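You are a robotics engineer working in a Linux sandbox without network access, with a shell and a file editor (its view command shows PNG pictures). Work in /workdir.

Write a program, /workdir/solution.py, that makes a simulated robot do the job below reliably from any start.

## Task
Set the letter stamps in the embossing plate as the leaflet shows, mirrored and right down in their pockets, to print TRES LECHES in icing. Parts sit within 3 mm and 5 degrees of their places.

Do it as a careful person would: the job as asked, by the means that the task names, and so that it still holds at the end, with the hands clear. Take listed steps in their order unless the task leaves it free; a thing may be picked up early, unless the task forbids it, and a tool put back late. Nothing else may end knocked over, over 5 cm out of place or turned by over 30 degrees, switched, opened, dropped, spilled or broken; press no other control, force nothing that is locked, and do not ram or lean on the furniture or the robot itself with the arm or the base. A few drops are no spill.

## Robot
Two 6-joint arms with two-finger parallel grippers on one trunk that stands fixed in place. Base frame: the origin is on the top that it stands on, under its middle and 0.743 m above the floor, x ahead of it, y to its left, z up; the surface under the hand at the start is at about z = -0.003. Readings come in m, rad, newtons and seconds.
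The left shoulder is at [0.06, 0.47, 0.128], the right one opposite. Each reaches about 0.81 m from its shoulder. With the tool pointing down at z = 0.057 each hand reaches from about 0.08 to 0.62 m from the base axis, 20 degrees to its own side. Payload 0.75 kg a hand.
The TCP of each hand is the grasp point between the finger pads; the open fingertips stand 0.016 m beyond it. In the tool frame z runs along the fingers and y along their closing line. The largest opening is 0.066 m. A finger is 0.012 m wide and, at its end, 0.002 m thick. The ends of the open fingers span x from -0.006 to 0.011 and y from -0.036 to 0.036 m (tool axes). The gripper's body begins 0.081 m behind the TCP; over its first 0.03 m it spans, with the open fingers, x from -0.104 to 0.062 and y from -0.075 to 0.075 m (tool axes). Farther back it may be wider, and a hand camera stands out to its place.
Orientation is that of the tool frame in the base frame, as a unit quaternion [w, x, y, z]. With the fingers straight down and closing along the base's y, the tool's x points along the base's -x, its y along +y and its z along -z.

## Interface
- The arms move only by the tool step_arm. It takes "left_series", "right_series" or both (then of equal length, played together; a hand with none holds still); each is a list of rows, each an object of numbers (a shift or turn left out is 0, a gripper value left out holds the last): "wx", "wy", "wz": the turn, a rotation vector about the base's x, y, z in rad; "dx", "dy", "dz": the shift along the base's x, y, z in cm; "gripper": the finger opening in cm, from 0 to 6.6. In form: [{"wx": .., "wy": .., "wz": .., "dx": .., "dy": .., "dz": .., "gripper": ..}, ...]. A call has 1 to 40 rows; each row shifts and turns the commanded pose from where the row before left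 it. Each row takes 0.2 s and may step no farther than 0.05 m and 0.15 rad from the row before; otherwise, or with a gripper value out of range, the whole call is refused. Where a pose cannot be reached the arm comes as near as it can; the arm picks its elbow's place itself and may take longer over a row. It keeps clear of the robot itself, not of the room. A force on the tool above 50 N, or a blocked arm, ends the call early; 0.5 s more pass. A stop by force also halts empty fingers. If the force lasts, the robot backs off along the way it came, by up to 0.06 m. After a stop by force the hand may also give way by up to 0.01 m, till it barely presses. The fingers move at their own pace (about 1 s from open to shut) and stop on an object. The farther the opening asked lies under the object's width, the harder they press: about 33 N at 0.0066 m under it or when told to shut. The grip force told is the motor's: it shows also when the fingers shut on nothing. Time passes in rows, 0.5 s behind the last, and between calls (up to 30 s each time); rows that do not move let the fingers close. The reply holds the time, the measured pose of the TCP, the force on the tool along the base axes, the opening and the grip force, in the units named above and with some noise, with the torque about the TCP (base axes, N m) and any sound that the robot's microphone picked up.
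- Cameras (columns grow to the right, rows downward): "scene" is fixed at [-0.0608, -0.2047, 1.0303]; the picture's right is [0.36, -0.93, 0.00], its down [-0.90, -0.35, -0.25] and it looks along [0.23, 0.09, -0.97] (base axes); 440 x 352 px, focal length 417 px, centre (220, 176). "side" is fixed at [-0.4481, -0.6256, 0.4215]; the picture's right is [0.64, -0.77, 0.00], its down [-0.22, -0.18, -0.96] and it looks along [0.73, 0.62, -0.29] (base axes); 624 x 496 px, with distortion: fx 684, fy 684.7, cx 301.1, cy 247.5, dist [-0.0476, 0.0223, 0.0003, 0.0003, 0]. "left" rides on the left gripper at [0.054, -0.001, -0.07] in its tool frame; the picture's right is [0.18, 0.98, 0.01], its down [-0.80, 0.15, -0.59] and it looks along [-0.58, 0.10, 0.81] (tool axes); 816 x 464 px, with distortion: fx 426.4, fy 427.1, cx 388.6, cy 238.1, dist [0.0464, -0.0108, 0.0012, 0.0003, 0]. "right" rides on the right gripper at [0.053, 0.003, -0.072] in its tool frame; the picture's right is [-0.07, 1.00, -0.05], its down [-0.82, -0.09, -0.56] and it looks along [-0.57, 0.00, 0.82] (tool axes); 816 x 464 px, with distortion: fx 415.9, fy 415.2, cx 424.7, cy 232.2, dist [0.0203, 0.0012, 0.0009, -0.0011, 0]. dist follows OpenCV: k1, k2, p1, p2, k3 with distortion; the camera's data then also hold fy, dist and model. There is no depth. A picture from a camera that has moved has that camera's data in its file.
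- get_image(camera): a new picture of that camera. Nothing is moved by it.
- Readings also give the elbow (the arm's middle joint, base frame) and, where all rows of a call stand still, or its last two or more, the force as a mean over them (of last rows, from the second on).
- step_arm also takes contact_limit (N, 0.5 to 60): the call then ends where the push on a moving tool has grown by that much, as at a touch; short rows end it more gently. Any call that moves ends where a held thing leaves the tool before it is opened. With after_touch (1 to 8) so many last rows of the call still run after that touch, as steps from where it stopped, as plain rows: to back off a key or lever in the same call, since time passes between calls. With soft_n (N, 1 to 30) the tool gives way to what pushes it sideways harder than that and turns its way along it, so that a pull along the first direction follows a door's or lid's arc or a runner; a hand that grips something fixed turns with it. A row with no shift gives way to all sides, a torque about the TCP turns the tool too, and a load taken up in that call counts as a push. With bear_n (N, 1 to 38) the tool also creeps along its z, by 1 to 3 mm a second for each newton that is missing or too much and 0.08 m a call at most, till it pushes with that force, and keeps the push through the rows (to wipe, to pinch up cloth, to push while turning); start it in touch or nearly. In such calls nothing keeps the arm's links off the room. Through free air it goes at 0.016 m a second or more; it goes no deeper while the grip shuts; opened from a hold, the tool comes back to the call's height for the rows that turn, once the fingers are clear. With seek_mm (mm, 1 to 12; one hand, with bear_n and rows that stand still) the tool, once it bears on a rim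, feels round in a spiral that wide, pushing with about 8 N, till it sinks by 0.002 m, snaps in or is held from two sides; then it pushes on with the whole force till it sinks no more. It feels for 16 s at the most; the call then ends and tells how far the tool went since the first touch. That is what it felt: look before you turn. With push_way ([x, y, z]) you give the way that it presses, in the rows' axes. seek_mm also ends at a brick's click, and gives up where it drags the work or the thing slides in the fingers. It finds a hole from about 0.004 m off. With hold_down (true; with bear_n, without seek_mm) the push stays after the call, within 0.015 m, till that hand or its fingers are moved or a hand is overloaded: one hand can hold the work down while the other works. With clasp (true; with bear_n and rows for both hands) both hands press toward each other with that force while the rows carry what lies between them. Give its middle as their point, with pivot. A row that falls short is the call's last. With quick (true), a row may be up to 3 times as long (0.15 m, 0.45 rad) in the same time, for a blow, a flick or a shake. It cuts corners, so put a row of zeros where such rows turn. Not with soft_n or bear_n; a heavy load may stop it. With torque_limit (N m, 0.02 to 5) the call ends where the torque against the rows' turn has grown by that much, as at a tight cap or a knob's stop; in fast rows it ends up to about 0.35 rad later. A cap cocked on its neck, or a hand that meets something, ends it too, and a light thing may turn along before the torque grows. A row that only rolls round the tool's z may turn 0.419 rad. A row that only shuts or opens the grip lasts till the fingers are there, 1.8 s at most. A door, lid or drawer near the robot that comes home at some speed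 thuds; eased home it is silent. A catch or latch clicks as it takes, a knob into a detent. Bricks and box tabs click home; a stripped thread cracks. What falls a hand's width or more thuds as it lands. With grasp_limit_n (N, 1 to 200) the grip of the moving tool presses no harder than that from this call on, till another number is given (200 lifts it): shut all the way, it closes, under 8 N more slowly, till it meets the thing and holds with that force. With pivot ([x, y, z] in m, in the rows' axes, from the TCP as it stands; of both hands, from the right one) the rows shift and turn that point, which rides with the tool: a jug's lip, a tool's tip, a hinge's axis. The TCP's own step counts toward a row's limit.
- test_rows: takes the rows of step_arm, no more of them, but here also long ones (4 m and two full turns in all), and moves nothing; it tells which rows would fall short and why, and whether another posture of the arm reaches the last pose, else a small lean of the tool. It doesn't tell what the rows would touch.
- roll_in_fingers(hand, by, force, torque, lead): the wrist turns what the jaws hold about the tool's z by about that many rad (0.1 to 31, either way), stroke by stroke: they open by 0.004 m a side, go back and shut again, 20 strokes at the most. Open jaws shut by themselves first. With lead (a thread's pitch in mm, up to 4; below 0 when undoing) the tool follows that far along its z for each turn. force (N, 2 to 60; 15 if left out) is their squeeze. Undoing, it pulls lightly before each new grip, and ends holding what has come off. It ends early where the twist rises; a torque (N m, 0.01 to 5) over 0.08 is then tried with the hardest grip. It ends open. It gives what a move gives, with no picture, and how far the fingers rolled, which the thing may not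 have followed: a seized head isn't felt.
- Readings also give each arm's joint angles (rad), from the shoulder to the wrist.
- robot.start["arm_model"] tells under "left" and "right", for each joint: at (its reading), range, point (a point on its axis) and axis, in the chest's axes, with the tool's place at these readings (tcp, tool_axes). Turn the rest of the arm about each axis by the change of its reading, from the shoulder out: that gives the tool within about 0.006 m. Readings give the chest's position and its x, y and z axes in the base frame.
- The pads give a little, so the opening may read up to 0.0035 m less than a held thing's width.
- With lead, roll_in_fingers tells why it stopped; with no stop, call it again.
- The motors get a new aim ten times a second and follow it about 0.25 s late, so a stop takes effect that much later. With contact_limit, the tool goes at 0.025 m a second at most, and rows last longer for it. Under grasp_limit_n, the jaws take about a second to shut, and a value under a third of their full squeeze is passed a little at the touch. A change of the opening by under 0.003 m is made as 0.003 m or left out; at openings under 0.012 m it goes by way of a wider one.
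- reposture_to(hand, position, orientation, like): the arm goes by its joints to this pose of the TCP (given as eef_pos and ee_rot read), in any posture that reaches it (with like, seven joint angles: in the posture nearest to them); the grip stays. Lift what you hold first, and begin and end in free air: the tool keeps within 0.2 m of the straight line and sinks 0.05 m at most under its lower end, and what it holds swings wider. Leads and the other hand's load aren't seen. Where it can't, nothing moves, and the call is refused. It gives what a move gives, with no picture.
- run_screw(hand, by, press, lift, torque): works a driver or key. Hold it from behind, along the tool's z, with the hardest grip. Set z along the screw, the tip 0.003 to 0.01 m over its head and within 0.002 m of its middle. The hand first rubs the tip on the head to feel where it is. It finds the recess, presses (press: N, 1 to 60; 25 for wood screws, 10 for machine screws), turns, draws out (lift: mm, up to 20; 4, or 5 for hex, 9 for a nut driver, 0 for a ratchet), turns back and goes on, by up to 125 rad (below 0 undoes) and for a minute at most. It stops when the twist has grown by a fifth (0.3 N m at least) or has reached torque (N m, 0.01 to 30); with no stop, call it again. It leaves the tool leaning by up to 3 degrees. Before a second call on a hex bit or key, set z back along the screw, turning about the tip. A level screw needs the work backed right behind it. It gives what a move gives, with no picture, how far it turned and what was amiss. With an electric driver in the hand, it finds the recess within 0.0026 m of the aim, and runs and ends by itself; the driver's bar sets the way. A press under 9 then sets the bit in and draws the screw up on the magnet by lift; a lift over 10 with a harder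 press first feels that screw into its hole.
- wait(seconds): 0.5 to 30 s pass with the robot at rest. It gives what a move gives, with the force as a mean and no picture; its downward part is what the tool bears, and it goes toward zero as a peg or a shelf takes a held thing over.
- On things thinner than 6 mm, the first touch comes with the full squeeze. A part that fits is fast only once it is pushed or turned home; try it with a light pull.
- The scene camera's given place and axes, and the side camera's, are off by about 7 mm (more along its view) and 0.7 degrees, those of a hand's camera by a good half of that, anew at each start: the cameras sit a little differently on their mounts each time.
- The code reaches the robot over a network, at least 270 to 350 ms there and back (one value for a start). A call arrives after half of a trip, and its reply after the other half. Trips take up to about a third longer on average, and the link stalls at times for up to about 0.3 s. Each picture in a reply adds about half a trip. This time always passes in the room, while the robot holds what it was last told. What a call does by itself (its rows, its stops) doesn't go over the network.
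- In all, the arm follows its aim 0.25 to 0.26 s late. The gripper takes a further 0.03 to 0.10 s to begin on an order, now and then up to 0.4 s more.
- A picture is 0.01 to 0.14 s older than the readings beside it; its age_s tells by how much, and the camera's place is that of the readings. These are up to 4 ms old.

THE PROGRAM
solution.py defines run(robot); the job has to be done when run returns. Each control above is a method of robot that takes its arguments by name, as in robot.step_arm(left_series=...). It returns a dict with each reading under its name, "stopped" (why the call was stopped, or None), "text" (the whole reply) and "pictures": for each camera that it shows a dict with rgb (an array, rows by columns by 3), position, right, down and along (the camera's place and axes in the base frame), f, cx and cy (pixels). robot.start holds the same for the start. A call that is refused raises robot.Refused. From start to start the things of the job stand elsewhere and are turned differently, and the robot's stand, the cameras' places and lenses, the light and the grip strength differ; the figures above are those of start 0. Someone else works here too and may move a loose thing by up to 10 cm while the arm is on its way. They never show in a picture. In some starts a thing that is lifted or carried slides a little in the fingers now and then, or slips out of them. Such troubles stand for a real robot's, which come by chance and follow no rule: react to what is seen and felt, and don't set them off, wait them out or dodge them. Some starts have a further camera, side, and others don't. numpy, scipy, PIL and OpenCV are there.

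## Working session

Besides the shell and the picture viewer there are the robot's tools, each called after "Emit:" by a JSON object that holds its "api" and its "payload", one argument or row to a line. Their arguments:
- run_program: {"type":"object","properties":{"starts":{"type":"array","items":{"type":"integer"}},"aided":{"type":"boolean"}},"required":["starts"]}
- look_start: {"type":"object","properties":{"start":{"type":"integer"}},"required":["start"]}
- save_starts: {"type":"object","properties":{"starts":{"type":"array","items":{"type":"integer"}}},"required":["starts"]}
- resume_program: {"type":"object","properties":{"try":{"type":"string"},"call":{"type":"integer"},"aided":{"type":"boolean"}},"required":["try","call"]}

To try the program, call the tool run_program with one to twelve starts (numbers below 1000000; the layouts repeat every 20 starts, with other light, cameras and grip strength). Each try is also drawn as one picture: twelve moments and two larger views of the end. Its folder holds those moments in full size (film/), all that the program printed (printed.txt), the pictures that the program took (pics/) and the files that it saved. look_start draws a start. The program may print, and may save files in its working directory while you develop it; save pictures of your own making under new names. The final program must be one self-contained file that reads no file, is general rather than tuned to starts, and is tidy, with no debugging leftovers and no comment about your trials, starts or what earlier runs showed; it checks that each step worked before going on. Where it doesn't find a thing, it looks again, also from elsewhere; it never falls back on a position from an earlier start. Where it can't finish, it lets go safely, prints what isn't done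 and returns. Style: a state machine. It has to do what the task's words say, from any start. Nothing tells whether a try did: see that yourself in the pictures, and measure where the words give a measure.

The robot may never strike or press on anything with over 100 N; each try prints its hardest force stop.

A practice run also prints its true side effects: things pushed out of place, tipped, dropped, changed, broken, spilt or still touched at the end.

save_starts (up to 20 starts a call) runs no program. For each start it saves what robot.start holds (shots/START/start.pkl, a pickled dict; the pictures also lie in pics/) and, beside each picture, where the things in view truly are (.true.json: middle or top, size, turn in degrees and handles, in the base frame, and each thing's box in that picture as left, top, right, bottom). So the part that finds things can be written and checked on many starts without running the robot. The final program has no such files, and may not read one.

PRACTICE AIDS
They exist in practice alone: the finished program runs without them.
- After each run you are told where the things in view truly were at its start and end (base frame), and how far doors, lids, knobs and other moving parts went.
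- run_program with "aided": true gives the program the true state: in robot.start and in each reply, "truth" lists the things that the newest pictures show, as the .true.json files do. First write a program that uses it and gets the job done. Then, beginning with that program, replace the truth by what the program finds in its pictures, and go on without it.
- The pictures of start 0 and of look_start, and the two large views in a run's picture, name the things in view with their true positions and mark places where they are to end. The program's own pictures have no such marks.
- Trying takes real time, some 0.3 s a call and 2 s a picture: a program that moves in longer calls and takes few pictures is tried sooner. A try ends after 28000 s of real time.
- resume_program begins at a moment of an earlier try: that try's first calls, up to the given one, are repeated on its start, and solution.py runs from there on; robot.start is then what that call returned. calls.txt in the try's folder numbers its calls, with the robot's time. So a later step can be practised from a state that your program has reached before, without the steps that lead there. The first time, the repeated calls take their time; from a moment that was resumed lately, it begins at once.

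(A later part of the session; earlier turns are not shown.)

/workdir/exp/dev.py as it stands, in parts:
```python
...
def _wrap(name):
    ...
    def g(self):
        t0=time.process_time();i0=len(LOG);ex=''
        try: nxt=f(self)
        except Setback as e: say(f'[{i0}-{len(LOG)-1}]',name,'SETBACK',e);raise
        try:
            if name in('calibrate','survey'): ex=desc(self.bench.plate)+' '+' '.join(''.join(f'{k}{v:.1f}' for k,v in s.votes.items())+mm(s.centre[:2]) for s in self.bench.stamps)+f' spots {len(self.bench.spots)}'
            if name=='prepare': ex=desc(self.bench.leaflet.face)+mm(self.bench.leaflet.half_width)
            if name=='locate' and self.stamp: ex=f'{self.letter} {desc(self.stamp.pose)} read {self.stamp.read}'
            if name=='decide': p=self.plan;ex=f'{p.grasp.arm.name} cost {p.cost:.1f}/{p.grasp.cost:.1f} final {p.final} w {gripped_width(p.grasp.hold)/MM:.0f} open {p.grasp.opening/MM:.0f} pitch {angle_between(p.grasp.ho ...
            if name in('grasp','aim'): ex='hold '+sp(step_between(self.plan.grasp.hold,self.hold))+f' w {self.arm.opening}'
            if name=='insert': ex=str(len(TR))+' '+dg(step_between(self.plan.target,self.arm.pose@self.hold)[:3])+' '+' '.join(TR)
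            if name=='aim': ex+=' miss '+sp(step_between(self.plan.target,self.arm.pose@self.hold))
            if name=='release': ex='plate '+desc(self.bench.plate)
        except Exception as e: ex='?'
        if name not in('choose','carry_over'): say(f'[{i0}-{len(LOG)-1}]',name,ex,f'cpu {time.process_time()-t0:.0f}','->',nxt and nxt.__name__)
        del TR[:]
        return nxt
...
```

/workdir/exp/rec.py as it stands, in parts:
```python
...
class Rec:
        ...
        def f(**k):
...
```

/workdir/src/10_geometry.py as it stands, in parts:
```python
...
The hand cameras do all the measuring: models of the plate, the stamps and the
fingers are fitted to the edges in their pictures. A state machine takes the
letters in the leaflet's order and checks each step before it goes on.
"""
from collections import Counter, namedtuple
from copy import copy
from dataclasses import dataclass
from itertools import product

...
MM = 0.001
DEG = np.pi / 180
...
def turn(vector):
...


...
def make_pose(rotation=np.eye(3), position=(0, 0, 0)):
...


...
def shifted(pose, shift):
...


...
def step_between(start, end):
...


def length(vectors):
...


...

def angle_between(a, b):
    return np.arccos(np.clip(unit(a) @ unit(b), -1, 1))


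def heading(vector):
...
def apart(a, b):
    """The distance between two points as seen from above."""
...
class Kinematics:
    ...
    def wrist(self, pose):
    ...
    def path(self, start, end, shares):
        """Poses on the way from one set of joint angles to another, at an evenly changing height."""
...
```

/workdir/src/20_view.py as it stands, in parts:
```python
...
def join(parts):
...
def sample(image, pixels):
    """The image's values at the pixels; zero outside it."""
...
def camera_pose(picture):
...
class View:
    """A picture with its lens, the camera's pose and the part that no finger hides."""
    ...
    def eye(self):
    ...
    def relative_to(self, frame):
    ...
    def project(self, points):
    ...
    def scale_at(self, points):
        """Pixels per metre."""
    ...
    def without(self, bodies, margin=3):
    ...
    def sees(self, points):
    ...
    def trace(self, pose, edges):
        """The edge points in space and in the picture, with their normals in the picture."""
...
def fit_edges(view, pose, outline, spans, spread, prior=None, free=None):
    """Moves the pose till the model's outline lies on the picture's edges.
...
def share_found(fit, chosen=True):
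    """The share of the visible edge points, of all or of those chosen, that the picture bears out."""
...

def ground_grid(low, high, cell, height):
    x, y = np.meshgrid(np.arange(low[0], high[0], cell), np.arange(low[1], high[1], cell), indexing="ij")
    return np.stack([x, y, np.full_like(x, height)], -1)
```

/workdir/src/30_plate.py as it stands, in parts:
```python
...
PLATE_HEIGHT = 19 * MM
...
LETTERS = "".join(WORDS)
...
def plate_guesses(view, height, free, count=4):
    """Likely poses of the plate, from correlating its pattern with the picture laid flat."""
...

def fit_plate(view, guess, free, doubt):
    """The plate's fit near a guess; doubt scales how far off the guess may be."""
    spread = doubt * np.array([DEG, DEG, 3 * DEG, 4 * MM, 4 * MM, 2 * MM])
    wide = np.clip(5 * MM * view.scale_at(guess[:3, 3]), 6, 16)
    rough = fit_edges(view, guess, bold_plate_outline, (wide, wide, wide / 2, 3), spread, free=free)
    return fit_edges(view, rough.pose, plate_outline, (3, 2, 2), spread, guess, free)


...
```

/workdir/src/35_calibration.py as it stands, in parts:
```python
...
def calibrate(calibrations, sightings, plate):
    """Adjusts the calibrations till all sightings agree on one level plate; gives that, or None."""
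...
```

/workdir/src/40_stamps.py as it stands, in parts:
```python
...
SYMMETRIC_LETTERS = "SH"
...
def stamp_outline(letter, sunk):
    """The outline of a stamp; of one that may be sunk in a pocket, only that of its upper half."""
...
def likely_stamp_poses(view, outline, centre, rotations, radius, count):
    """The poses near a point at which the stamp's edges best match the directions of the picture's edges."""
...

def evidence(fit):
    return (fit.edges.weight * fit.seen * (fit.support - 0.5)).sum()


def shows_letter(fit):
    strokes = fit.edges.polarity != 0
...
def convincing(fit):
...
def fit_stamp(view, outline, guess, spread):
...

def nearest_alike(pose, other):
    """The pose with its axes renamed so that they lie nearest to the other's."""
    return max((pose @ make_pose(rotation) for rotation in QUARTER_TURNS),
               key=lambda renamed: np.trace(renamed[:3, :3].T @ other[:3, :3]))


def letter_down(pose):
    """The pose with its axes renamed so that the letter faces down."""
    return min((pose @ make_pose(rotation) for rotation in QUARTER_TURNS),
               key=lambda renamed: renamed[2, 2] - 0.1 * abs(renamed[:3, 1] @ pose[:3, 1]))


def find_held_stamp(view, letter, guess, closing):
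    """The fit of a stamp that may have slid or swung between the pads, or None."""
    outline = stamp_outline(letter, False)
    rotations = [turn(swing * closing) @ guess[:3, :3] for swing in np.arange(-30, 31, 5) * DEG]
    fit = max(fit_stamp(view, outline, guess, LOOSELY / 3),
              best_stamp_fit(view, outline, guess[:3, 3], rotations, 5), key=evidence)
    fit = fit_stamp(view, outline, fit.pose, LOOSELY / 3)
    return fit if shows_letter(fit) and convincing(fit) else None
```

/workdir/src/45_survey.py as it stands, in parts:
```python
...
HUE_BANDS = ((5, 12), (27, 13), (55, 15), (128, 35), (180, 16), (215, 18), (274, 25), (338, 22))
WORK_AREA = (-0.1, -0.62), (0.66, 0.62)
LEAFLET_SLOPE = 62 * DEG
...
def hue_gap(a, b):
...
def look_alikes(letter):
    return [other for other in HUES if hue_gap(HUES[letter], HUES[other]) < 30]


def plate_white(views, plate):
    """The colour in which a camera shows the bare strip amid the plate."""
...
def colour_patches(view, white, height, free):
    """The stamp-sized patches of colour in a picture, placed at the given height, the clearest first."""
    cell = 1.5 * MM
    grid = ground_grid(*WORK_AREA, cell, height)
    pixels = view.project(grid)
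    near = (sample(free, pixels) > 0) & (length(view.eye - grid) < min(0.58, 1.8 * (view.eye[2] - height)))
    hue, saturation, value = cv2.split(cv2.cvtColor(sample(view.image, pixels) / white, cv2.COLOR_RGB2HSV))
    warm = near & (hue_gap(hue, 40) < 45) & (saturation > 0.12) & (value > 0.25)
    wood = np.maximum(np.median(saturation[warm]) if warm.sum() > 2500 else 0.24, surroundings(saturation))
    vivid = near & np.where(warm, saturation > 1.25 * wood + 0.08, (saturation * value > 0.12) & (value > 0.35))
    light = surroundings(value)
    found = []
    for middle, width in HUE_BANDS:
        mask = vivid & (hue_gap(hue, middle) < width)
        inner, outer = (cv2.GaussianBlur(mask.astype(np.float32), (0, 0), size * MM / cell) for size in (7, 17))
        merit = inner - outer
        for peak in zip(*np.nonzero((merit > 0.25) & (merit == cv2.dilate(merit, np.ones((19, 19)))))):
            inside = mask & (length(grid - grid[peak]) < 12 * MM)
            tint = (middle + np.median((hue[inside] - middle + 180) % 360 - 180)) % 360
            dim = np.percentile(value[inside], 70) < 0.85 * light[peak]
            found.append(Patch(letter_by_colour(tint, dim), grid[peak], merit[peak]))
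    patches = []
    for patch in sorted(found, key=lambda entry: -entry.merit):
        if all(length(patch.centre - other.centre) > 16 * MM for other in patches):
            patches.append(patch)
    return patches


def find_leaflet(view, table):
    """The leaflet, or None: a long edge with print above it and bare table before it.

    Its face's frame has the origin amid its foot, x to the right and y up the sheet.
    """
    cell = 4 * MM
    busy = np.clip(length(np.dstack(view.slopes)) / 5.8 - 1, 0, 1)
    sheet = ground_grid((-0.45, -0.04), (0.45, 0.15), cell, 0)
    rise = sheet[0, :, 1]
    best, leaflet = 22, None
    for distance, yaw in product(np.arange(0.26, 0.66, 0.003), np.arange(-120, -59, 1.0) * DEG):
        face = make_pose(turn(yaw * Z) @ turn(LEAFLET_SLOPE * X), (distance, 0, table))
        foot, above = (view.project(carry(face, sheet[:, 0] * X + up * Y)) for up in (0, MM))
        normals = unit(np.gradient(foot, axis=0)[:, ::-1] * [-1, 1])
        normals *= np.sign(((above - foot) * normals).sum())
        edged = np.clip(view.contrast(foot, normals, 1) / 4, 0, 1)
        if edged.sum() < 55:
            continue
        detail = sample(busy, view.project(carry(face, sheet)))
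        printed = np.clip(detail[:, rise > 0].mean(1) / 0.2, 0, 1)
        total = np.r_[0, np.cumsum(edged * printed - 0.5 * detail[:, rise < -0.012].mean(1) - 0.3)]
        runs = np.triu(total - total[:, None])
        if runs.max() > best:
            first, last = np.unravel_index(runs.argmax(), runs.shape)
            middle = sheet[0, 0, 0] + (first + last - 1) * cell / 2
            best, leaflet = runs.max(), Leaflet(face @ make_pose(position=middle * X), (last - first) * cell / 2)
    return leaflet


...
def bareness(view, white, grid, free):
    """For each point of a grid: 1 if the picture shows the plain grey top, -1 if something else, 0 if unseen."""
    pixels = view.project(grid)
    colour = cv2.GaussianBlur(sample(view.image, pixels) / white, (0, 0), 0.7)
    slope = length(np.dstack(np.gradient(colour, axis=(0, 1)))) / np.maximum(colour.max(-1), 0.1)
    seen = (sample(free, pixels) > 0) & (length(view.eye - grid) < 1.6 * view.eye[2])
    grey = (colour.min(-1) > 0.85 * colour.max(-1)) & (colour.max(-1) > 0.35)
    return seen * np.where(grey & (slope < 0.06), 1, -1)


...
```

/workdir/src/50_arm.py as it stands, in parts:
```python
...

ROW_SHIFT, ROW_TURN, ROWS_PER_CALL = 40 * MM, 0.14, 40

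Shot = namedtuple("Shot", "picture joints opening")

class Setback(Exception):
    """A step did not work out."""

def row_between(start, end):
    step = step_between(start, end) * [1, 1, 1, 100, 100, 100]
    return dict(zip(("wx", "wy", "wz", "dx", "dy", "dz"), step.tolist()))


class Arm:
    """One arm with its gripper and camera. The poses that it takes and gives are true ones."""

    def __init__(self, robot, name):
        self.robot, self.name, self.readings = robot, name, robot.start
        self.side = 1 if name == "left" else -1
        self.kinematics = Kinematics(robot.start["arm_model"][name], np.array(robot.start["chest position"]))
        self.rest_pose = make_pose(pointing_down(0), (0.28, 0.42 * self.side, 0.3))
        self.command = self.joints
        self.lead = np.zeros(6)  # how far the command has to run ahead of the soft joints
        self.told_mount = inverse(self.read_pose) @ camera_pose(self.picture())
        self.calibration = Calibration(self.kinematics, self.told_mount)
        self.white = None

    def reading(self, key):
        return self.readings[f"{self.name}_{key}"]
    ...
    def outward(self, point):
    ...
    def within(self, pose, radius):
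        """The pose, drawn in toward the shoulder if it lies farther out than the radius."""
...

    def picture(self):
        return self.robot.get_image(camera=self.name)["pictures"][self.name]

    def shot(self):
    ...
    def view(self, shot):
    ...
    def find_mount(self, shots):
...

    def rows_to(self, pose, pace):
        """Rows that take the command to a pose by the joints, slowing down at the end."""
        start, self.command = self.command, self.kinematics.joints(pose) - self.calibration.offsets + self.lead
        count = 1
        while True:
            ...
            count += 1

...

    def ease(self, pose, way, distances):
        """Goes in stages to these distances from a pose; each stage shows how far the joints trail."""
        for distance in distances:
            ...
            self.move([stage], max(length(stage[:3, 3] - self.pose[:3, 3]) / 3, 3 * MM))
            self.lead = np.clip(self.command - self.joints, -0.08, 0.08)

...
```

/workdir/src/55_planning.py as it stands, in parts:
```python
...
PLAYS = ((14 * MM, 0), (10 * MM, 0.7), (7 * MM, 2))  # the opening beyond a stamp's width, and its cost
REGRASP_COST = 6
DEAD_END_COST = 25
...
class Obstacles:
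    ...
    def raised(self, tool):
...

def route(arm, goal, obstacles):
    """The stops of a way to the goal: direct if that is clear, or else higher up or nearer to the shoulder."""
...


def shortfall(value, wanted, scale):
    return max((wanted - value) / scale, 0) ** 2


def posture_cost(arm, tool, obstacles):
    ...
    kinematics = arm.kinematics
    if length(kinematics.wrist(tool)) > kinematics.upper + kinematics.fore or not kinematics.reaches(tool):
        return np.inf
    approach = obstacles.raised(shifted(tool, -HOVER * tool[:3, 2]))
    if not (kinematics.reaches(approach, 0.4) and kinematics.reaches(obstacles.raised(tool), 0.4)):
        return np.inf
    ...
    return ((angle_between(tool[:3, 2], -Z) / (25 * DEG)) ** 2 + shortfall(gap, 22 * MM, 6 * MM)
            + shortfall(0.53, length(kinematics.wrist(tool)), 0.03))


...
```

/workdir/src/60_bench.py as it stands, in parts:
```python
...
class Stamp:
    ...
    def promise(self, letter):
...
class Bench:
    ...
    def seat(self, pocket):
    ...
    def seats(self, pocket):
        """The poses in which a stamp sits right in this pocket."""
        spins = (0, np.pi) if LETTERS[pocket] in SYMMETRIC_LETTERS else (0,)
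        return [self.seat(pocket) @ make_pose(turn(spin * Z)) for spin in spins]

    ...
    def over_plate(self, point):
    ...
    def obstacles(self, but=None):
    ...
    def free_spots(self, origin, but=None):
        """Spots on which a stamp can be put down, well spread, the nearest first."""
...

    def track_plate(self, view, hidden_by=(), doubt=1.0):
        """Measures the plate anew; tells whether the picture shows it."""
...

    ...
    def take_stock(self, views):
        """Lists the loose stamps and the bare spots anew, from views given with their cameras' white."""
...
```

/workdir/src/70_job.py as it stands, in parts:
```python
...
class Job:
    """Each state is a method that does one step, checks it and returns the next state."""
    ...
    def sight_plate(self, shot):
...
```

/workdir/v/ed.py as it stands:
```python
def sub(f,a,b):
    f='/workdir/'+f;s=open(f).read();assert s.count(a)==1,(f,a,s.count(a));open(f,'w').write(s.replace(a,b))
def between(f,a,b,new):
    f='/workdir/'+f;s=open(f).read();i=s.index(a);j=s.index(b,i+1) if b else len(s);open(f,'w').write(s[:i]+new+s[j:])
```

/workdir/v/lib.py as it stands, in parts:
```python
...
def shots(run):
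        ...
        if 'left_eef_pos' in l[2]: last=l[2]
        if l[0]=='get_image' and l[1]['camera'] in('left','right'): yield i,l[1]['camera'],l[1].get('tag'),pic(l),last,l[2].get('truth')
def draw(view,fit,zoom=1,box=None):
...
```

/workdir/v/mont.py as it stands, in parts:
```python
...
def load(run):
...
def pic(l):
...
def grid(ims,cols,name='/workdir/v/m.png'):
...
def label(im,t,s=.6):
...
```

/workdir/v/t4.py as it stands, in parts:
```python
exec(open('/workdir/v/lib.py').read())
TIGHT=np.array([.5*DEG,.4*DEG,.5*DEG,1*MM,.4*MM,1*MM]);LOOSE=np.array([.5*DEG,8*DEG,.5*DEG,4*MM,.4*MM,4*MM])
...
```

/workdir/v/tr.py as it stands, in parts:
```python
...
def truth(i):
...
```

```bash
cd /workdir && cat >> v/lib.py <<'E'
from tr import truth
class Fake:
    def __init__(s,L): s.L=L;s.start=L[0][2];s.i=0
    def get_image(s,camera):
        s.i+=1;return {'pictures':{camera:pic(s.L[s.i])}}
def replay_survey(run):
    import os,re
    c=f'/workdir/v/cache_{run}.pkl';L=load(run);f=Fake(L);j=Job(f)
    a,_,b=run.partition('_');end=int(re.search(r'-(\d+)\] calibrate',open(f'/workdir/runs/{int(a):03d}_start{b}/trace.txt').read())[1])
    S=[];sights=[]
    for arm in j.arms:
        sh=[]
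        for i in range(3,end+1):
            if L[i][0]=='get_image' and L[i][1]['camera']==arm.name: f.i=i-1;sh.append(arm.shot())
        S.append(sh)
    if os.path.exists(c):
        plate,cs=pickle.load(open(c,'rb'))
        for arm,(o,m) in zip(j.arms,cs): arm.calibration.offsets,arm.calibration.mount=o,m
    else:
        for arm,sh in zip(j.arms,S):
            j.arm=arm;arm.find_mount(sh[:7]);sights+=[x for s in sh[6:2:-1]+sh[7:] for x in j.sight_plate(s)]
        plate=calibrate([a.calibration for a in j.arms],sights,j.bench.plate)
        pickle.dump((plate,[(a.calibration.offsets,a.calibration.mount) for a in j.arms]),open(c,'wb'))
    j.bench.plate,j.bench.table=plate,plate[2,3]-PLATE_HEIGHT
    sc=[pic(l) for l in L[:12] if l[0]=='get_image' and l[1]['camera']=='scene'][0];j.scene=View(sc,camera_pose(sc))
    return j,[[arm.view(s) for s in sh[:7]] for arm,sh in zip(j.arms,S)]
E
cat > v/t5.py <<'E'
exec(open('/workdir/v/lib.py').read())
ims=[]
for run in sys.argv[1:]:
    j,V=replay_survey(run);T=truth(int(run.split('_')[1])%20)
    for views in V:
        w=plate_white(views,j.bench.plate)
        g=ground_grid((0.1,-0.1),(0.42,0.1),0.005,j.bench.table).reshape(-1,3)
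        g=g[[not j.bench.over_plate(p) for p in g]]
        c=np.vstack([sample(v.image,v.project(g))[v.sees(g)] for v in views]);t=np.median(c/c.mean(1,keepdims=True),0)
        out=[]
        for s in T:
            if not s['name'].endswith('stamp') or s['name'][7] not in 'tlehp': continue
            p=np.array(s['centre']);gg=ground_grid(p[:2]-.012,p[:2]+.012,.001,p[2]).reshape(-1,3)
            cs=[sample(v.image,v.project(gg)) for v in views if v.sees(gg).all() and length(v.eye-p)<.55]
            if not cs: continue
            cs=np.vstack(cs);hs=[]
            for ref in (w,t*w.mean()):
                h=cv2.cvtColor((cs/ref).astype(np.float32)[None],cv2.COLOR_RGB2HSV)[0];h=h[h[:,1]>np.percentile(h[:,1],70)];hs.append((np.median((h[:,0]+90)%360)-90))
            out.append(f"{s['name'][7]}{hs[0]:.0f}/{hs[1]:.0f}")
        print(run,np.round(w),np.round(t/(w/w.mean()),2),' '.join(sorted(out)))
    ims.append(label(cv2.resize(draw(V[0][5],None),None,fx=.4,fy=.4),run))
grid(ims,5)
E
OMP_NUM_THREADS=1 python3 v/t5.py 8_1 8_4 9_40 9_46 9_47 9_48 9_53 9_54 9_56 9_57
```

```text
8_1 [251. 241. 203.] [0.98 0.98 1.05] e48/49 l27/27 p27/28
8_1 [223. 220. 196.] [0.98 0.98 1.04] e45/46 e48/48 h-0/4 p29/30 t13/13
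8_4 [213. 202. 204.] [0.96 0.98 1.06] e44/43 e46/45 h-2/4 p27/27 t8/9
8_4 [232. 215. 209.] [0.97 0.98 1.05] e46/45 e46/45 l26/26 p24/24
9_40 [236. 232. 210.] [0.98 1.   1.02] e42/41 l21/21 p21/21 t2/3
9_40 [254. 246. 253.] [1.03 0.98 0.99] e43/46 e50/54 h2/2
9_46 [184. 187. 178.] [0.95 0.99 1.05] e43/41 h-29/-22 l12/12 p14/14 t-9/-8
9_46 [184. 178. 175.] [0.97 0.99 1.03] e39/38 e39/38 h-28/-22 p11/11 t-9/-8
9_47 [242. 245. 226.] [0.98 1.   1.03] e53/52 h-3/-1 l27/26 p28/28 t12/12
9_47 [255. 254. 251.] [1.01 0.98 1.01] e49/51 e49/52 h-14/-10 t10/10
9_48 [217. 219. 211.] [0.95 0.98 1.08] e47/45 e48/47 p21/22
9_48 [240. 234. 220.] [0.96 0.98 1.07] e44/43 h-4/-1 l25/24 p22/21 t5/5
9_53 [187. 178. 160.] [0.95 1.   1.06] e46/44 l20/20 p22/21
9_53 [220. 213. 183.] [0.97 1.   1.04] e42/41 e44/42 h-4/-1 p19/18 t-3/-2
9_54 [191. 184. 179.] [0.96 0.98 1.06] e52/51 h-5/31 l27/29 p27/27
9_54 [229. 239. 222.] [0.97 0.99 1.05] e46/45 e46/45 h23/24 p25/24 t6/6
9_56 [207. 209. 187.] [0.97 0.97 1.07] e47/47 h-10/1 l27/28 p24/24
9_56 [230. 227. 199.] [0.99 0.98 1.04] e42/43 e43/44 h-8/-5 p23/24 t6/7
9_57 [202. 194. 168.] [0.99 0.98 1.04] e48/48 l28/28 t11/11
9_57 [249. 225. 212.] [0.99 0.98 1.03] e50/51 e51/52 h26/27 t14/15
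```

View /workdir/v/m.png

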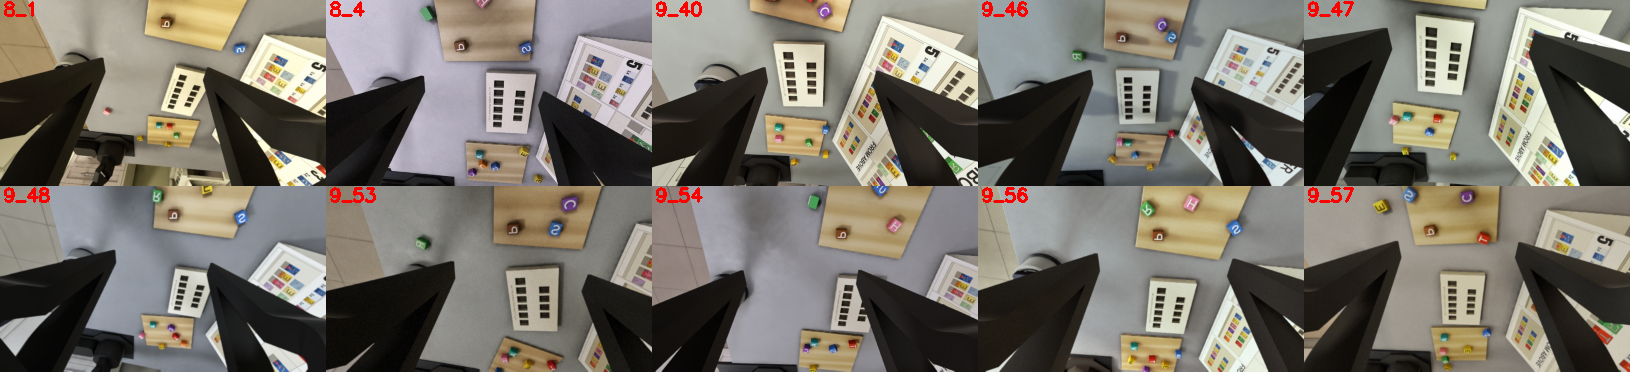

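```bash
cd /workdir && python3 - <<'E'
exec(open('/workdir/v/ed.py').read())
# ---- plate
between('src/30_plate.py','def fit_plate',None,'''def fit_plate(view, guess, free, doubt, search=5 * MM):
    """The plate's fit near a guess; doubt scales how far off the guess may be."""
    spread = doubt * np.array([DEG, DEG, 3 * DEG, 4 * MM, 4 * MM, 2 * MM])
    wide = np.clip(search * view.scale_at(guess[:3, 3]), 5, 16)
    rough = fit_edges(view, guess, bold_plate_outline, (wide, wide, wide / 2, 3), spread, free=free)
    return fit_edges(view, rough.pose, plate_outline, (3, 2, 2), spread, guess, free)


def shows_plate(fit, points, share):
    return fit.support.sum() > points and share_found(fit) > share and share_found(fit, fit.edges.polarity == 0) > 0.4


def find_plate(view, height, guess=None, hidden_by=(), doubt=1.0):
    """The plate's fit, looked for at the guess first and then all over the picture, or None."""
    free, fits = view.without(hidden_by), []
    if guess is not None:
        fits.append(max((fit_plate(view, guess, free, doubt, search) for search in (MM, 5 * MM)), key=evidence))
        if shows_plate(fits[0], 12, 0.8):
            return fits[0]
    fits += [fit_plate(view, other, free, max(doubt, 1)) for other in plate_guesses(view, height, free)]
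    return max((fit for fit in fits if shows_plate(fit, 45, 0.68)), key=evidence, default=None)


''')
sub('src/40_stamps.py','''def evidence(fit):
    return (fit.edges.weight * fit.seen * (fit.support - 0.5)).sum()


''','')
sub('src/20_view.py','''def ground_grid''','''def evidence(fit):
    return (fit.edges.weight * fit.seen * (fit.support - 0.5)).sum()


def ground_grid''')
# ---- held stamp
between('src/40_stamps.py','def find_held_stamp',None,'''def find_held_stamp(view, letter, hold):
    """The pose of a stamp that may have slid or swung between the pads, or None; all in the tool's frame."""
    def merit(fit):
        slip = step_between(hold, fit.pose)
        return evidence(fit) - length(slip[:3]) / (1.5 * DEG) - length(slip[3:]) / (2 * MM)

    outline = stamp_outline(letter, False)
    firmly = np.array([0.5 * DEG, 0.4 * DEG, 0.5 * DEG, MM, 0.4 * MM, MM])
    rotations = [turn(swing * Y) @ hold[:3, :3] for swing in np.arange(-32, 33, 4) * DEG]
    fits = [fit_stamp(view, outline, guess, firmly * [1, 5, 1, 2, 2, 2])
            for guess in likely_stamp_poses(view, outline, hold[:3, 3], rotations, 9 * MM, 9)]
    fit = max([fit_stamp(view, outline, hold, firmly)] + fits, key=merit)
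    return fit.pose if convincing(fit) else None


''')
between('src/40_stamps.py','def nearest_alike','def letter_down','''def nearest_alike(pose, other, rotations):
    """The pose with its axes renamed by one of the rotations, so that they lie nearest to the other's."""
    return max((pose @ make_pose(rotation) for rotation in rotations),
               key=lambda renamed: np.trace(renamed[:3, :3].T @ other[:3, :3]))


def symmetries(letter):
    return [np.eye(3), turn(np.pi * Z)] if letter in SYMMETRIC_LETTERS else [np.eye(3)]


''')
sub('src/60_bench.py','''        spins = (0, np.pi) if LETTERS[pocket] in SYMMETRIC_LETTERS else (0,)
        return [self.seat(pocket) @ make_pose(turn(spin * Z)) for spin in spins]''','''        return [self.seat(pocket) @ make_pose(spin) for spin in symmetries(LETTERS[pocket])]''')
# ---- colours
sub('src/45_survey.py','HUES[other]) < 30]','HUES[other]) < 33]')
sub('src/45_survey.py','''    vivid = near & np.where(warm, saturation > 1.25 * wood + 0.08, (saturation * value > 0.12) & (value > 0.35))
''','''    vivid = near & np.where(warm, saturation > 1.25 * wood + 0.08, (saturation * value > 0.12) & (value > 0.35))
    vivid &= (hue_gap(hue, SHADE_HUE) > 35) | (saturation > 0.3)
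''')
sub('src/45_survey.py','WORK_AREA = ','SHADE_HUE = 220\nWORK_AREA = ')
sub('src/45_survey.py','''    grey = (colour.min(-1) > 0.85 * colour.max(-1)) & (colour.max(-1) > 0.35)''','''    grey = (colour > [0.75, 0.8, 0.87] * colour.max(-1, keepdims=True)).all(-1) & (colour.max(-1) > 0.35)''')
E
cat > v/t6.py <<'E'
exec(open('/workdir/v/lib.py').read())
ims=[]
for run in sys.argv[1:]:
    j,V=replay_survey(run);T=truth(int(run.split('_')[1])%20);b=j.bench
    b.leaflet=find_leaflet(j.scene,0)
    b.take_stock([(v,plate_white(vs,b.plate)) for vs in V for v in vs])
    out=[];used=set()
    im=np.full((300,520,3),255,np.uint8);P=lambda p:(int(260-p[1]*500),int(290-p[0]*500))
    for p in b.spots: cv2.circle(im,P(p),1,(160,160,160),-1)
    for p in b.free_spots(b.plate[:3,3]): cv2.circle(im,P(p),3,(0,160,0),-1)
    for s in T:
        c=np.array(s['centre']);h=np.array(s['size'])/2;R=turn(s['yaw']*DEG*Z)
        cv2.polylines(im,[np.array([P(c+R@(h*[x,y,0])) for x,y in((1,1),(1,-1),(-1,-1),(-1,1))])],True,(0,0,0),1)
        if not s['name'].endswith('stamp'): continue
        l=s['name'][7].upper();near=[x for x in b.stamps if apart(x.centre,c)<.02];used|=set(map(id,near))
        out.append(f'{l}{max([x.promise(l) for x in near],default=0):.1f}')
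    print(run,' '.join(sorted(out)),'| false',' '.join(''.join(f'{k}{v:.1f}' for k,v in s.votes.items()) for s in b.stamps if id(s) not in used),'| spots',len(b.spots),len(b.free_spots(b.plate[:3,3])))
    ims.append(label(im,run))
grid(ims,3)
E
OMP_NUM_THREADS=1 python3 v/t6.py 8_1 8_4 9_40 9_46 9_47 9_48 9_53 9_54 9_56 9_57
```

```text
8_1 A1.9 C2.3 E1.8 E1.8 E2.1 H1.8 L2.2 P2.1 R1.9 S1.1 S1.5 T2.5 | false L0.4 | spots 1424 97
8_4 A1.9 C2.3 E1.2 E2.4 E2.4 H2.3 L2.2 P1.6 R2.9 S1.9 S2.4 T2.1 | false  | spots 1345 71
9_40 A1.7 C2.9 E1.7 E2.5 E2.5 H2.6 L0.7 P1.3 R1.8 S1.9 S1.9 T2.2 | false L0.5 P0.4 | spots 748 44
9_46 A2.4 C2.6 E0.9 E2.3 E2.4 H2.4 L0.2 P0.9 R1.8 S2.3 S2.5 T0.3 | false S0.4 S0.3 | spots 1264 61
9_47 A1.5 C1.9 E1.3 E1.8 E2.5 H1.4 L0.5 P1.1 R1.4 S2.2 S2.2 T3.1 | false E0.3 P0.3 P0.3 | spots 843 50
9_48 A2.1 C2.9 E2.4 E2.5 E2.7 H1.7 L2.0 P1.4 R2.4 S1.9 S2.5 T2.1 | false L0.4 | spots 1598 94
9_53 A2.3 C2.7 E1.7 E1.9 E2.9 H3.2 L1.6 P1.8 R1.0 S1.8 S2.4 T2.5 | false L0.3 | spots 1487 91
9_54 A2.0 C2.4 E2.4 E2.4 E2.6 H2.2 L0.0 P2.3 R3.0 S2.3 S2.5 T2.8 | false L1.6 | spots 1710 101
9_56 A1.7 C1.8 E2.2 E2.4 E2.5 H2.5 L2.0 P2.3 R2.6 S1.3 S2.4 T2.0 | false  | spots 1548 95
9_57 A1.8 C3.0 E1.2 E2.5 E2.5 H1.7 L1.9 R2.4 S2.4 S2.6 T2.2 | false P1.8 L0.3E0.3 | spots 1262 83
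```

View /workdir/v/m.png

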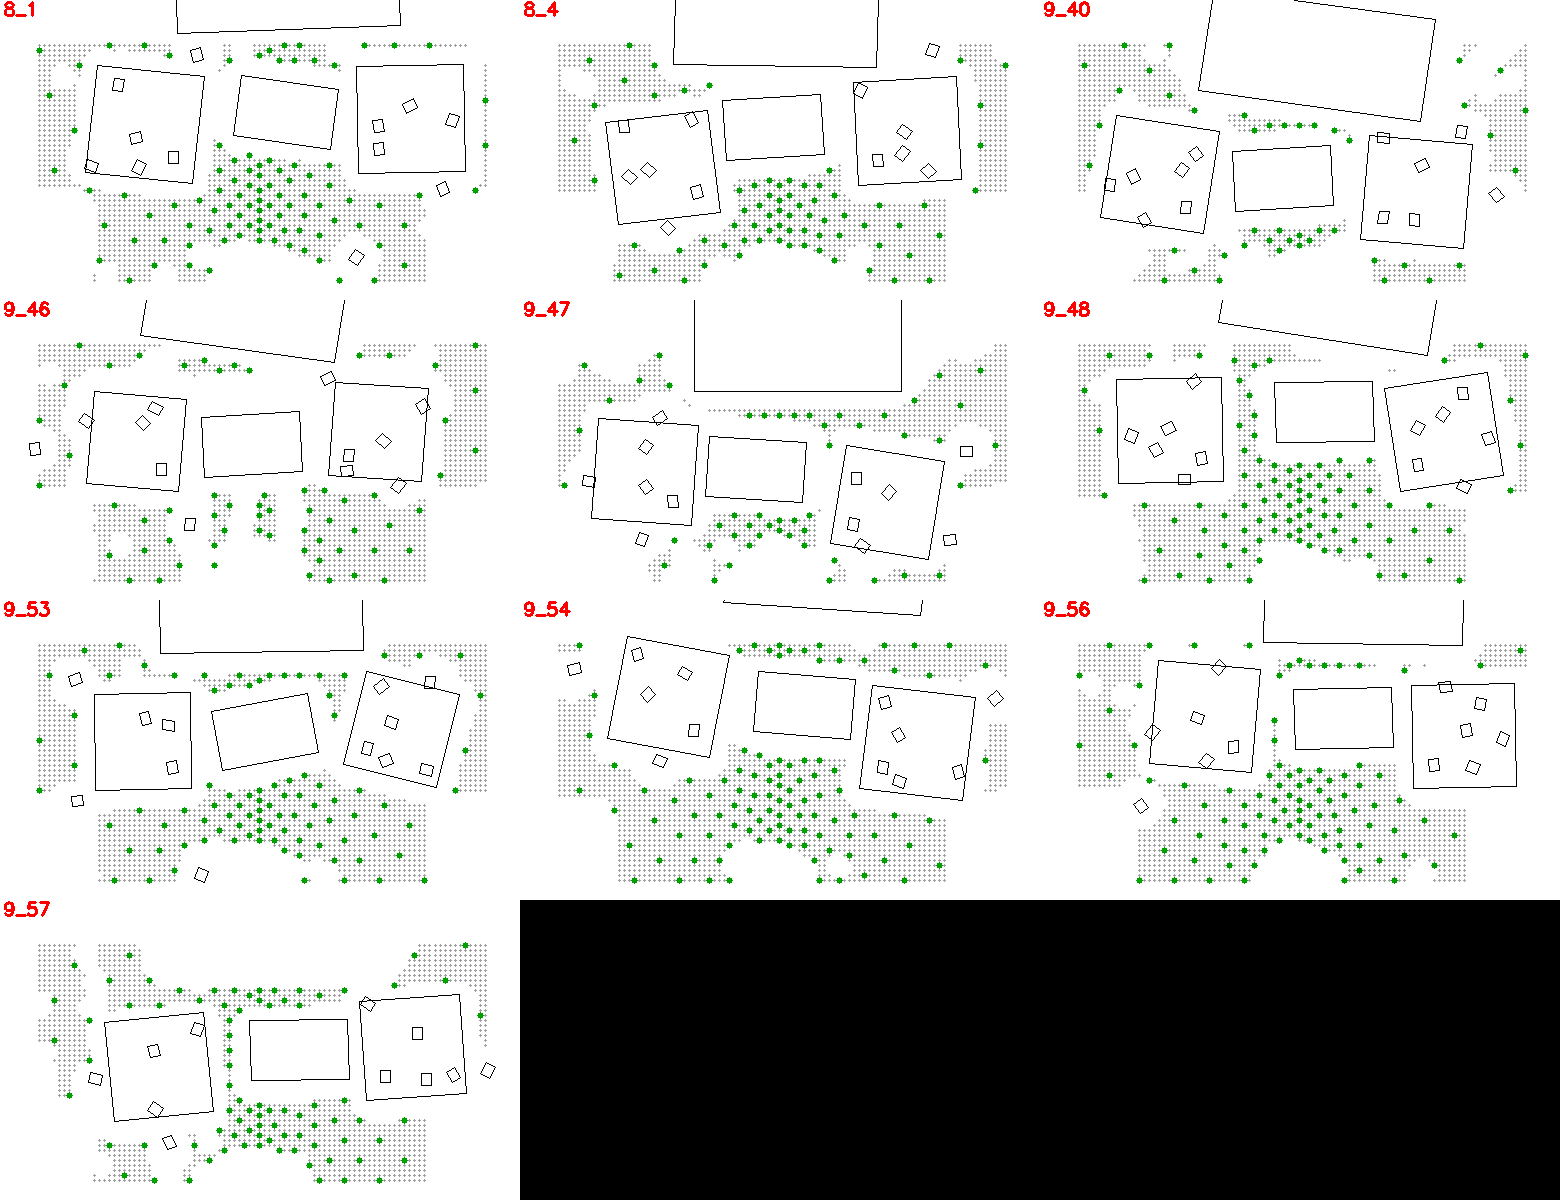

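```bash
cd /workdir && python3 - <<'E'
exec(open('/workdir/v/ed.py').read())
A='src/50_arm.py'
between(A,'def row_between','class Arm','''def steps_along(poses):
    return np.array([step_between(start, end) for start, end in zip(poses, poses[1:])])


def as_rows(steps):
    return [dict(zip(("wx", "wy", "wz", "dx", "dy", "dz"), step.tolist())) for step in steps * [1, 1, 1, 100, 100, 100]]


def falls_short(reply):
    return "short by" in reply["text"]


''')
sub(A,'ROW_SHIFT, ROW_TURN, ROWS_PER_CALL = 40 * MM, 0.14, 40\n','ROW_SHIFT, ROW_TURN, ROWS_PER_CALL = 40 * MM, 0.14, 40\nMAX_LEAD = np.array([0.08, 0.08, 0.08, 0.2, 0.1, 0.2])\n')
sub(A,'''        self.white = None
''','''        self.white = None
        self.shunned = []  # poses at which something went wrong, each with a cost
''')
sub(A,'''    def picture(self):''','''    def shun(self, pose, cost=np.inf):
        self.shunned.append((pose, cost))

    def reluctance(self, pose):
        return sum(cost for other, cost in self.shunned if close(pose, other, 25 * MM, 15 * DEG))

    def reaches(self, pose, slack=1.0):
        return self.kinematics.reaches(pose, slack) and self.reluctance(pose) < np.inf

    def picture(self):''')
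between(A,'    def rows_to','    def ease','''    def legs(self, poses):
        """The commanded joint angles at both ends of each leg of a way through the poses."""
        stops = [self.command] + [self.kinematics.joints(pose) - self.calibration.offsets + self.lead for pose in poses]
        return list(zip(stops, stops[1:]))

    def can_follow(self, poses):
        """Asks the robot, which gives its own body a wide berth."""
        steps = np.vstack([steps_along(self.kinematics.path(*leg, np.linspace(0, 1, 11))) for leg in self.legs(poses)])
        return not falls_short(self.robot.test_rows(**{f"{self.name}_series": as_rows(steps)}))

    def paced(self, leg, pace):
        """The steps of a leg, slowing down at its end."""
        for count in itertools.count(1):
            steps = steps_along(self.kinematics.path(*leg, np.r_[:count, count - 0.45, count - 0.15, count] / count))
            if length(steps[:, :3]).max() <= ROW_TURN and length(steps[:, 3:]).max() <= pace:
                return steps

    def play(self, rows):
        for first in range(0, len(rows), ROWS_PER_CALL):
            self.readings = self.robot.step_arm(**{f"{self.name}_series": rows[first:first + ROWS_PER_CALL]})
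            if self.readings["stopped"] or falls_short(self.readings):
                self.command = self.joints + (0 if self.readings["stopped"] else self.lead)
                self.shun(self.pose, FAILURE_COST)
                raise Setback(self.readings["stopped"] or f"the {self.name} arm fell short")

    def move(self, poses, pace=ROW_SHIFT):
        legs = self.legs(poses)
        self.command = legs[-1][1]
        self.play(as_rows(np.vstack([self.paced(leg, pace) for leg in legs])) + [{}])

''')
sub(A,'np.clip(self.command - self.joints, -0.08, 0.08)','np.clip(self.command - self.joints, -MAX_LEAD, MAX_LEAD)')
sub(A,'MAX_LEAD = np','FAILURE_COST = 4\nMAX_LEAD = np')
G='src/10_geometry.py'
sub(G,'from collections import','import itertools\nfrom collections import')
sub(G,'def angle_between','''def close(pose, other, distance, angle):
    return length(pose[:3, 3] - other[:3, 3]) < distance and length(step_between(pose, other)[:3]) < angle


def angle_between''')
P='src/55_planning.py'
between(P,'def route','def shortfall','''def routes(arm, goal, obstacles):
    """Ways to the goal, as lists of stops: direct, higher up or nearer to the shoulder; the tight ones come last."""
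    kinematics, ends, tight = arm.kinematics, (arm.pose, goal), []
    wanted = min(25 * MM, *(obstacles.gap(pose, arm.opening) - 2 * MM for pose in ends))
    for pull, lift in DETOURS:
        detour = [shifted(arm.within(pose, max(length(arm.outward(pose[:3, 3])) - pull, 0.26)), lift * Z)
                  for pose in ends if lift]
        if not all(kinematics.reaches(pose, 0.3) for pose in detour):
            continue
        joints = [kinematics.joints(pose) for pose in (arm.pose, *detour, goal)]
        gap = min(obstacles.gap(pose, arm.opening) for start, end in zip(joints, joints[1:])
                  for pose in kinematics.path(start, end, np.linspace(0, 1, 25)))
        if gap > wanted:
            yield detour + [goal]
        elif gap > min(wanted - 5 * MM, 3 * MM):
            tight.append((gap, detour + [goal]))
    yield from (stops for _, stops in sorted(tight, key=lambda entry: -entry[0]))


''')
sub(P,'REGRASP_COST = 6','DETOURS = ((0, 0), (0, 0.04), (0.06, 0.02), (0.04, 0.1), (0.12, 0.04), (0.2, 0.06), (0.2, 0.16))  # inward, upward\nREGRASP_COST = 6')
sub(P,'or not kinematics.reaches(tool):','or not arm.reaches(tool):')
sub(P,'kinematics.reaches(approach, 0.4) and kinematics.reaches(obstacles.raised(tool), 0.4)','arm.reaches(approach, 0.4) and arm.reaches(obstacles.raised(tool), 0.4)')
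sub(P,'length(kinematics.wrist(tool)), 0.03))','length(kinematics.wrist(tool)), 0.03) + arm.reluctance(tool))')
E
sed -i 's/^import itertools$//; s/^from itertools import product/from itertools import count as count_from, product/' src/10_geometry.py && python3 - <<'E'
exec(open('/workdir/v/ed.py').read())
sub('src/10_geometry.py','"""\n\nfrom collections','"""\nfrom collections')
sub('src/50_arm.py','itertools.count(1)','count_from(1)')
E
cat > v/t7.py <<'E'
exec(open('/workdir/v/lib.py').read())
def d(lf): return 'none' if lf is None else f'({lf.face[0,3]*1e3:.0f},{lf.face[1,3]*1e3:.0f},{heading(lf.face[:3,0])/DEG:.0f},w{lf.half_width*1e3:.0f})'
for run in sys.argv[1:]:
    j,V=replay_survey(run);T=[t for t in truth(int(run.split('_')[1])%20) if 'leaflet' in t['name']];b=j.bench
    tt=''
    if T: t=T[0];R=turn(t['yaw']*DEG*Z);c=np.array(t['centre'])-R[:,1]*t['size'][1]/2;tt=f"({c[0]*1e3:.0f},{c[1]*1e3:.0f},{t['yaw']:.0f},w{t['size'][0]*500:.0f})"
    print(run,tt,d(find_leaflet(j.scene,0)),d(find_leaflet(j.scene,b.table)),'|',*[d(find_leaflet(vs[i],b.table)) for vs in V for i in (3,4)])
E
OMP_NUM_THREADS=1 python3 v/t7.py 8_1 8_4 9_40 9_46 9_47 9_48 9_53 9_54 9_56 9_57
```

```text
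8_1 (521,-59,-88,w224) (520,-52,-88,w224) (523,-52,-88,w224) | (517,-100,-89,w184) (293,-54,-96,w106) (293,-22,-98,w106) (296,-26,-97,w102)
8_4 (448,10,-91,w203) (443,8,-90,w204) (443,6,-91,w202) | (446,-16,-90,w156) (446,-92,-90,w108) (446,20,-90,w208) (446,58,-90,w166)
9_40 (368,-20,-98,w224) (389,2,-98,w230) (392,2,-98,w230) | (367,-28,-98,w224) (368,-24,-98,w228) (368,0,-99,w236) (366,-12,-98,w228)
9_46 (482,45,-98,w196) (484,42,-97,w198) (490,44,-97,w200) | (483,12,-97,w180) (478,-34,-96,w130) (473,-46,-97,w102) (483,30,-97,w174)
9_47 (397,-36,-90,w206) (388,-36,-91,w200) (394,-42,-91,w206) | (401,-46,-90,w210) (404,-46,-90,w210) (401,-24,-90,w212) (401,8,-90,w176)
9_48 (501,-46,-99,w212) (478,-34,-97,w210) (481,-32,-97,w212) | (489,-103,-98,w160) (291,-60,-89,w108) none (293,-34,-90,w102)
9_53 (476,-5,-89,w203) (485,0,-89,w204) (485,4,-88,w204) | (469,68,-89,w124) (471,-42,-89,w98) (468,106,-89,w102) none
9_54 (562,-84,-94,w197) (562,-62,-94,w202) (565,-62,-94,w202) | none none (300,-20,-95,w100) (303,-26,-95,w98)
9_56 (492,-126,-91,w199) (491,-154,-91,w198) (494,-150,-90,w198) | (490,-32,-91,w100) (489,-92,-91,w164) (279,-68,-89,w104) (279,-76,-89,w104)
9_57  (452,0,-91,w224) (452,8,-91,w224) | (436,-30,-91,w226) (439,-80,-91,w172) (439,-30,-91,w142) (440,82,-90,w126)
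```

```bash
cd /workdir && python3 - <<'E'
exec(open('/workdir/v/ed.py').read())
S='src/45_survey.py'
sub(S,'def find_leaflet(view, table):','def find_leaflet(view, table, beyond=0.26):')
sub(S,'np.arange(0.26, 0.66, 0.003)','np.arange(beyond, 0.68, 0.003)')
B='src/60_bench.py'
sub(B,'''    def track_plate(''','''    def place_leaflet(self, scene, views):
        """Finds the leaflet behind the plate: from the fixed camera, lined up by the plate, or else from the hands."""
        errors = [guess[:3, 3] - self.plate[:3, 3] for guess in plate_guesses(scene, self.plate[2, 3], scene.free)]
        error = next((error for error in errors if length(error) < 60 * MM), np.zeros(3))
        for group in ([scene.relative_to(make_pose(position=error))], views):
            found = list(filter(None, (find_leaflet(view, self.table, self.plate[0, 3] + 0.09) for view in group)))
            if found:
                self.leaflet = max(found, key=lambda leaflet: leaflet.half_width)
                return

    def track_plate(''')
E
cat > v/t7.py <<'E'
exec(open('/workdir/v/lib.py').read())
def d(lf): return 'none' if lf is None else f'({lf.face[0,3]*1e3:.0f},{lf.face[1,3]*1e3:.0f},{heading(lf.face[:3,0])/DEG:.0f},w{lf.half_width*1e3:.0f})'
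for run in sys.argv[1:]:
    j,V=replay_survey(run);TT=truth(int(run.split('_')[1])%20);T=[t for t in TT if 'leaflet' in t['name']];b=j.bench
    tt='';off=b.plate[:3,3]-[t for t in TT if 'plate' in t['name']][0]['centre']
    if T: t=T[0];R=turn(t['yaw']*DEG*Z);c=off+np.array(t['centre'])-R[:,1]*t['size'][1]/2;tt=f"({c[0]*1e3:.0f},{c[1]*1e3:.0f},{t['yaw']:.0f},w{t['size'][0]*500:.0f})"
    b.place_leaflet(j.scene,[]);print(run,tt,d(b.leaflet))
E
OMP_NUM_THREADS=1 python3 v/t7.py 8_1 8_4 9_40 9_46 9_47 9_48 9_53 9_54 9_56 9_57
```

```text
8_1 (520,-60,-88,w224) (522,-56,-88,w224)
8_4 (445,10,-91,w203) (445,10,-90,w206)
9_40 (366,-20,-98,w224) (368,-18,-99,w234)
9_46 (483,46,-98,w196) (487,48,-97,w200)
9_47 (401,-37,-90,w206) (397,-36,-91,w204)
9_48 (498,-43,-99,w212) (498,-36,-97,w212)
9_53 (470,-4,-89,w203) (472,0,-88,w204)
9_54 (553,-80,-94,w197) (556,-74,-94,w202)
9_56 (489,-128,-91,w199) (485,-128,-91,w196)
9_57  (440,-2,-91,w226)
```

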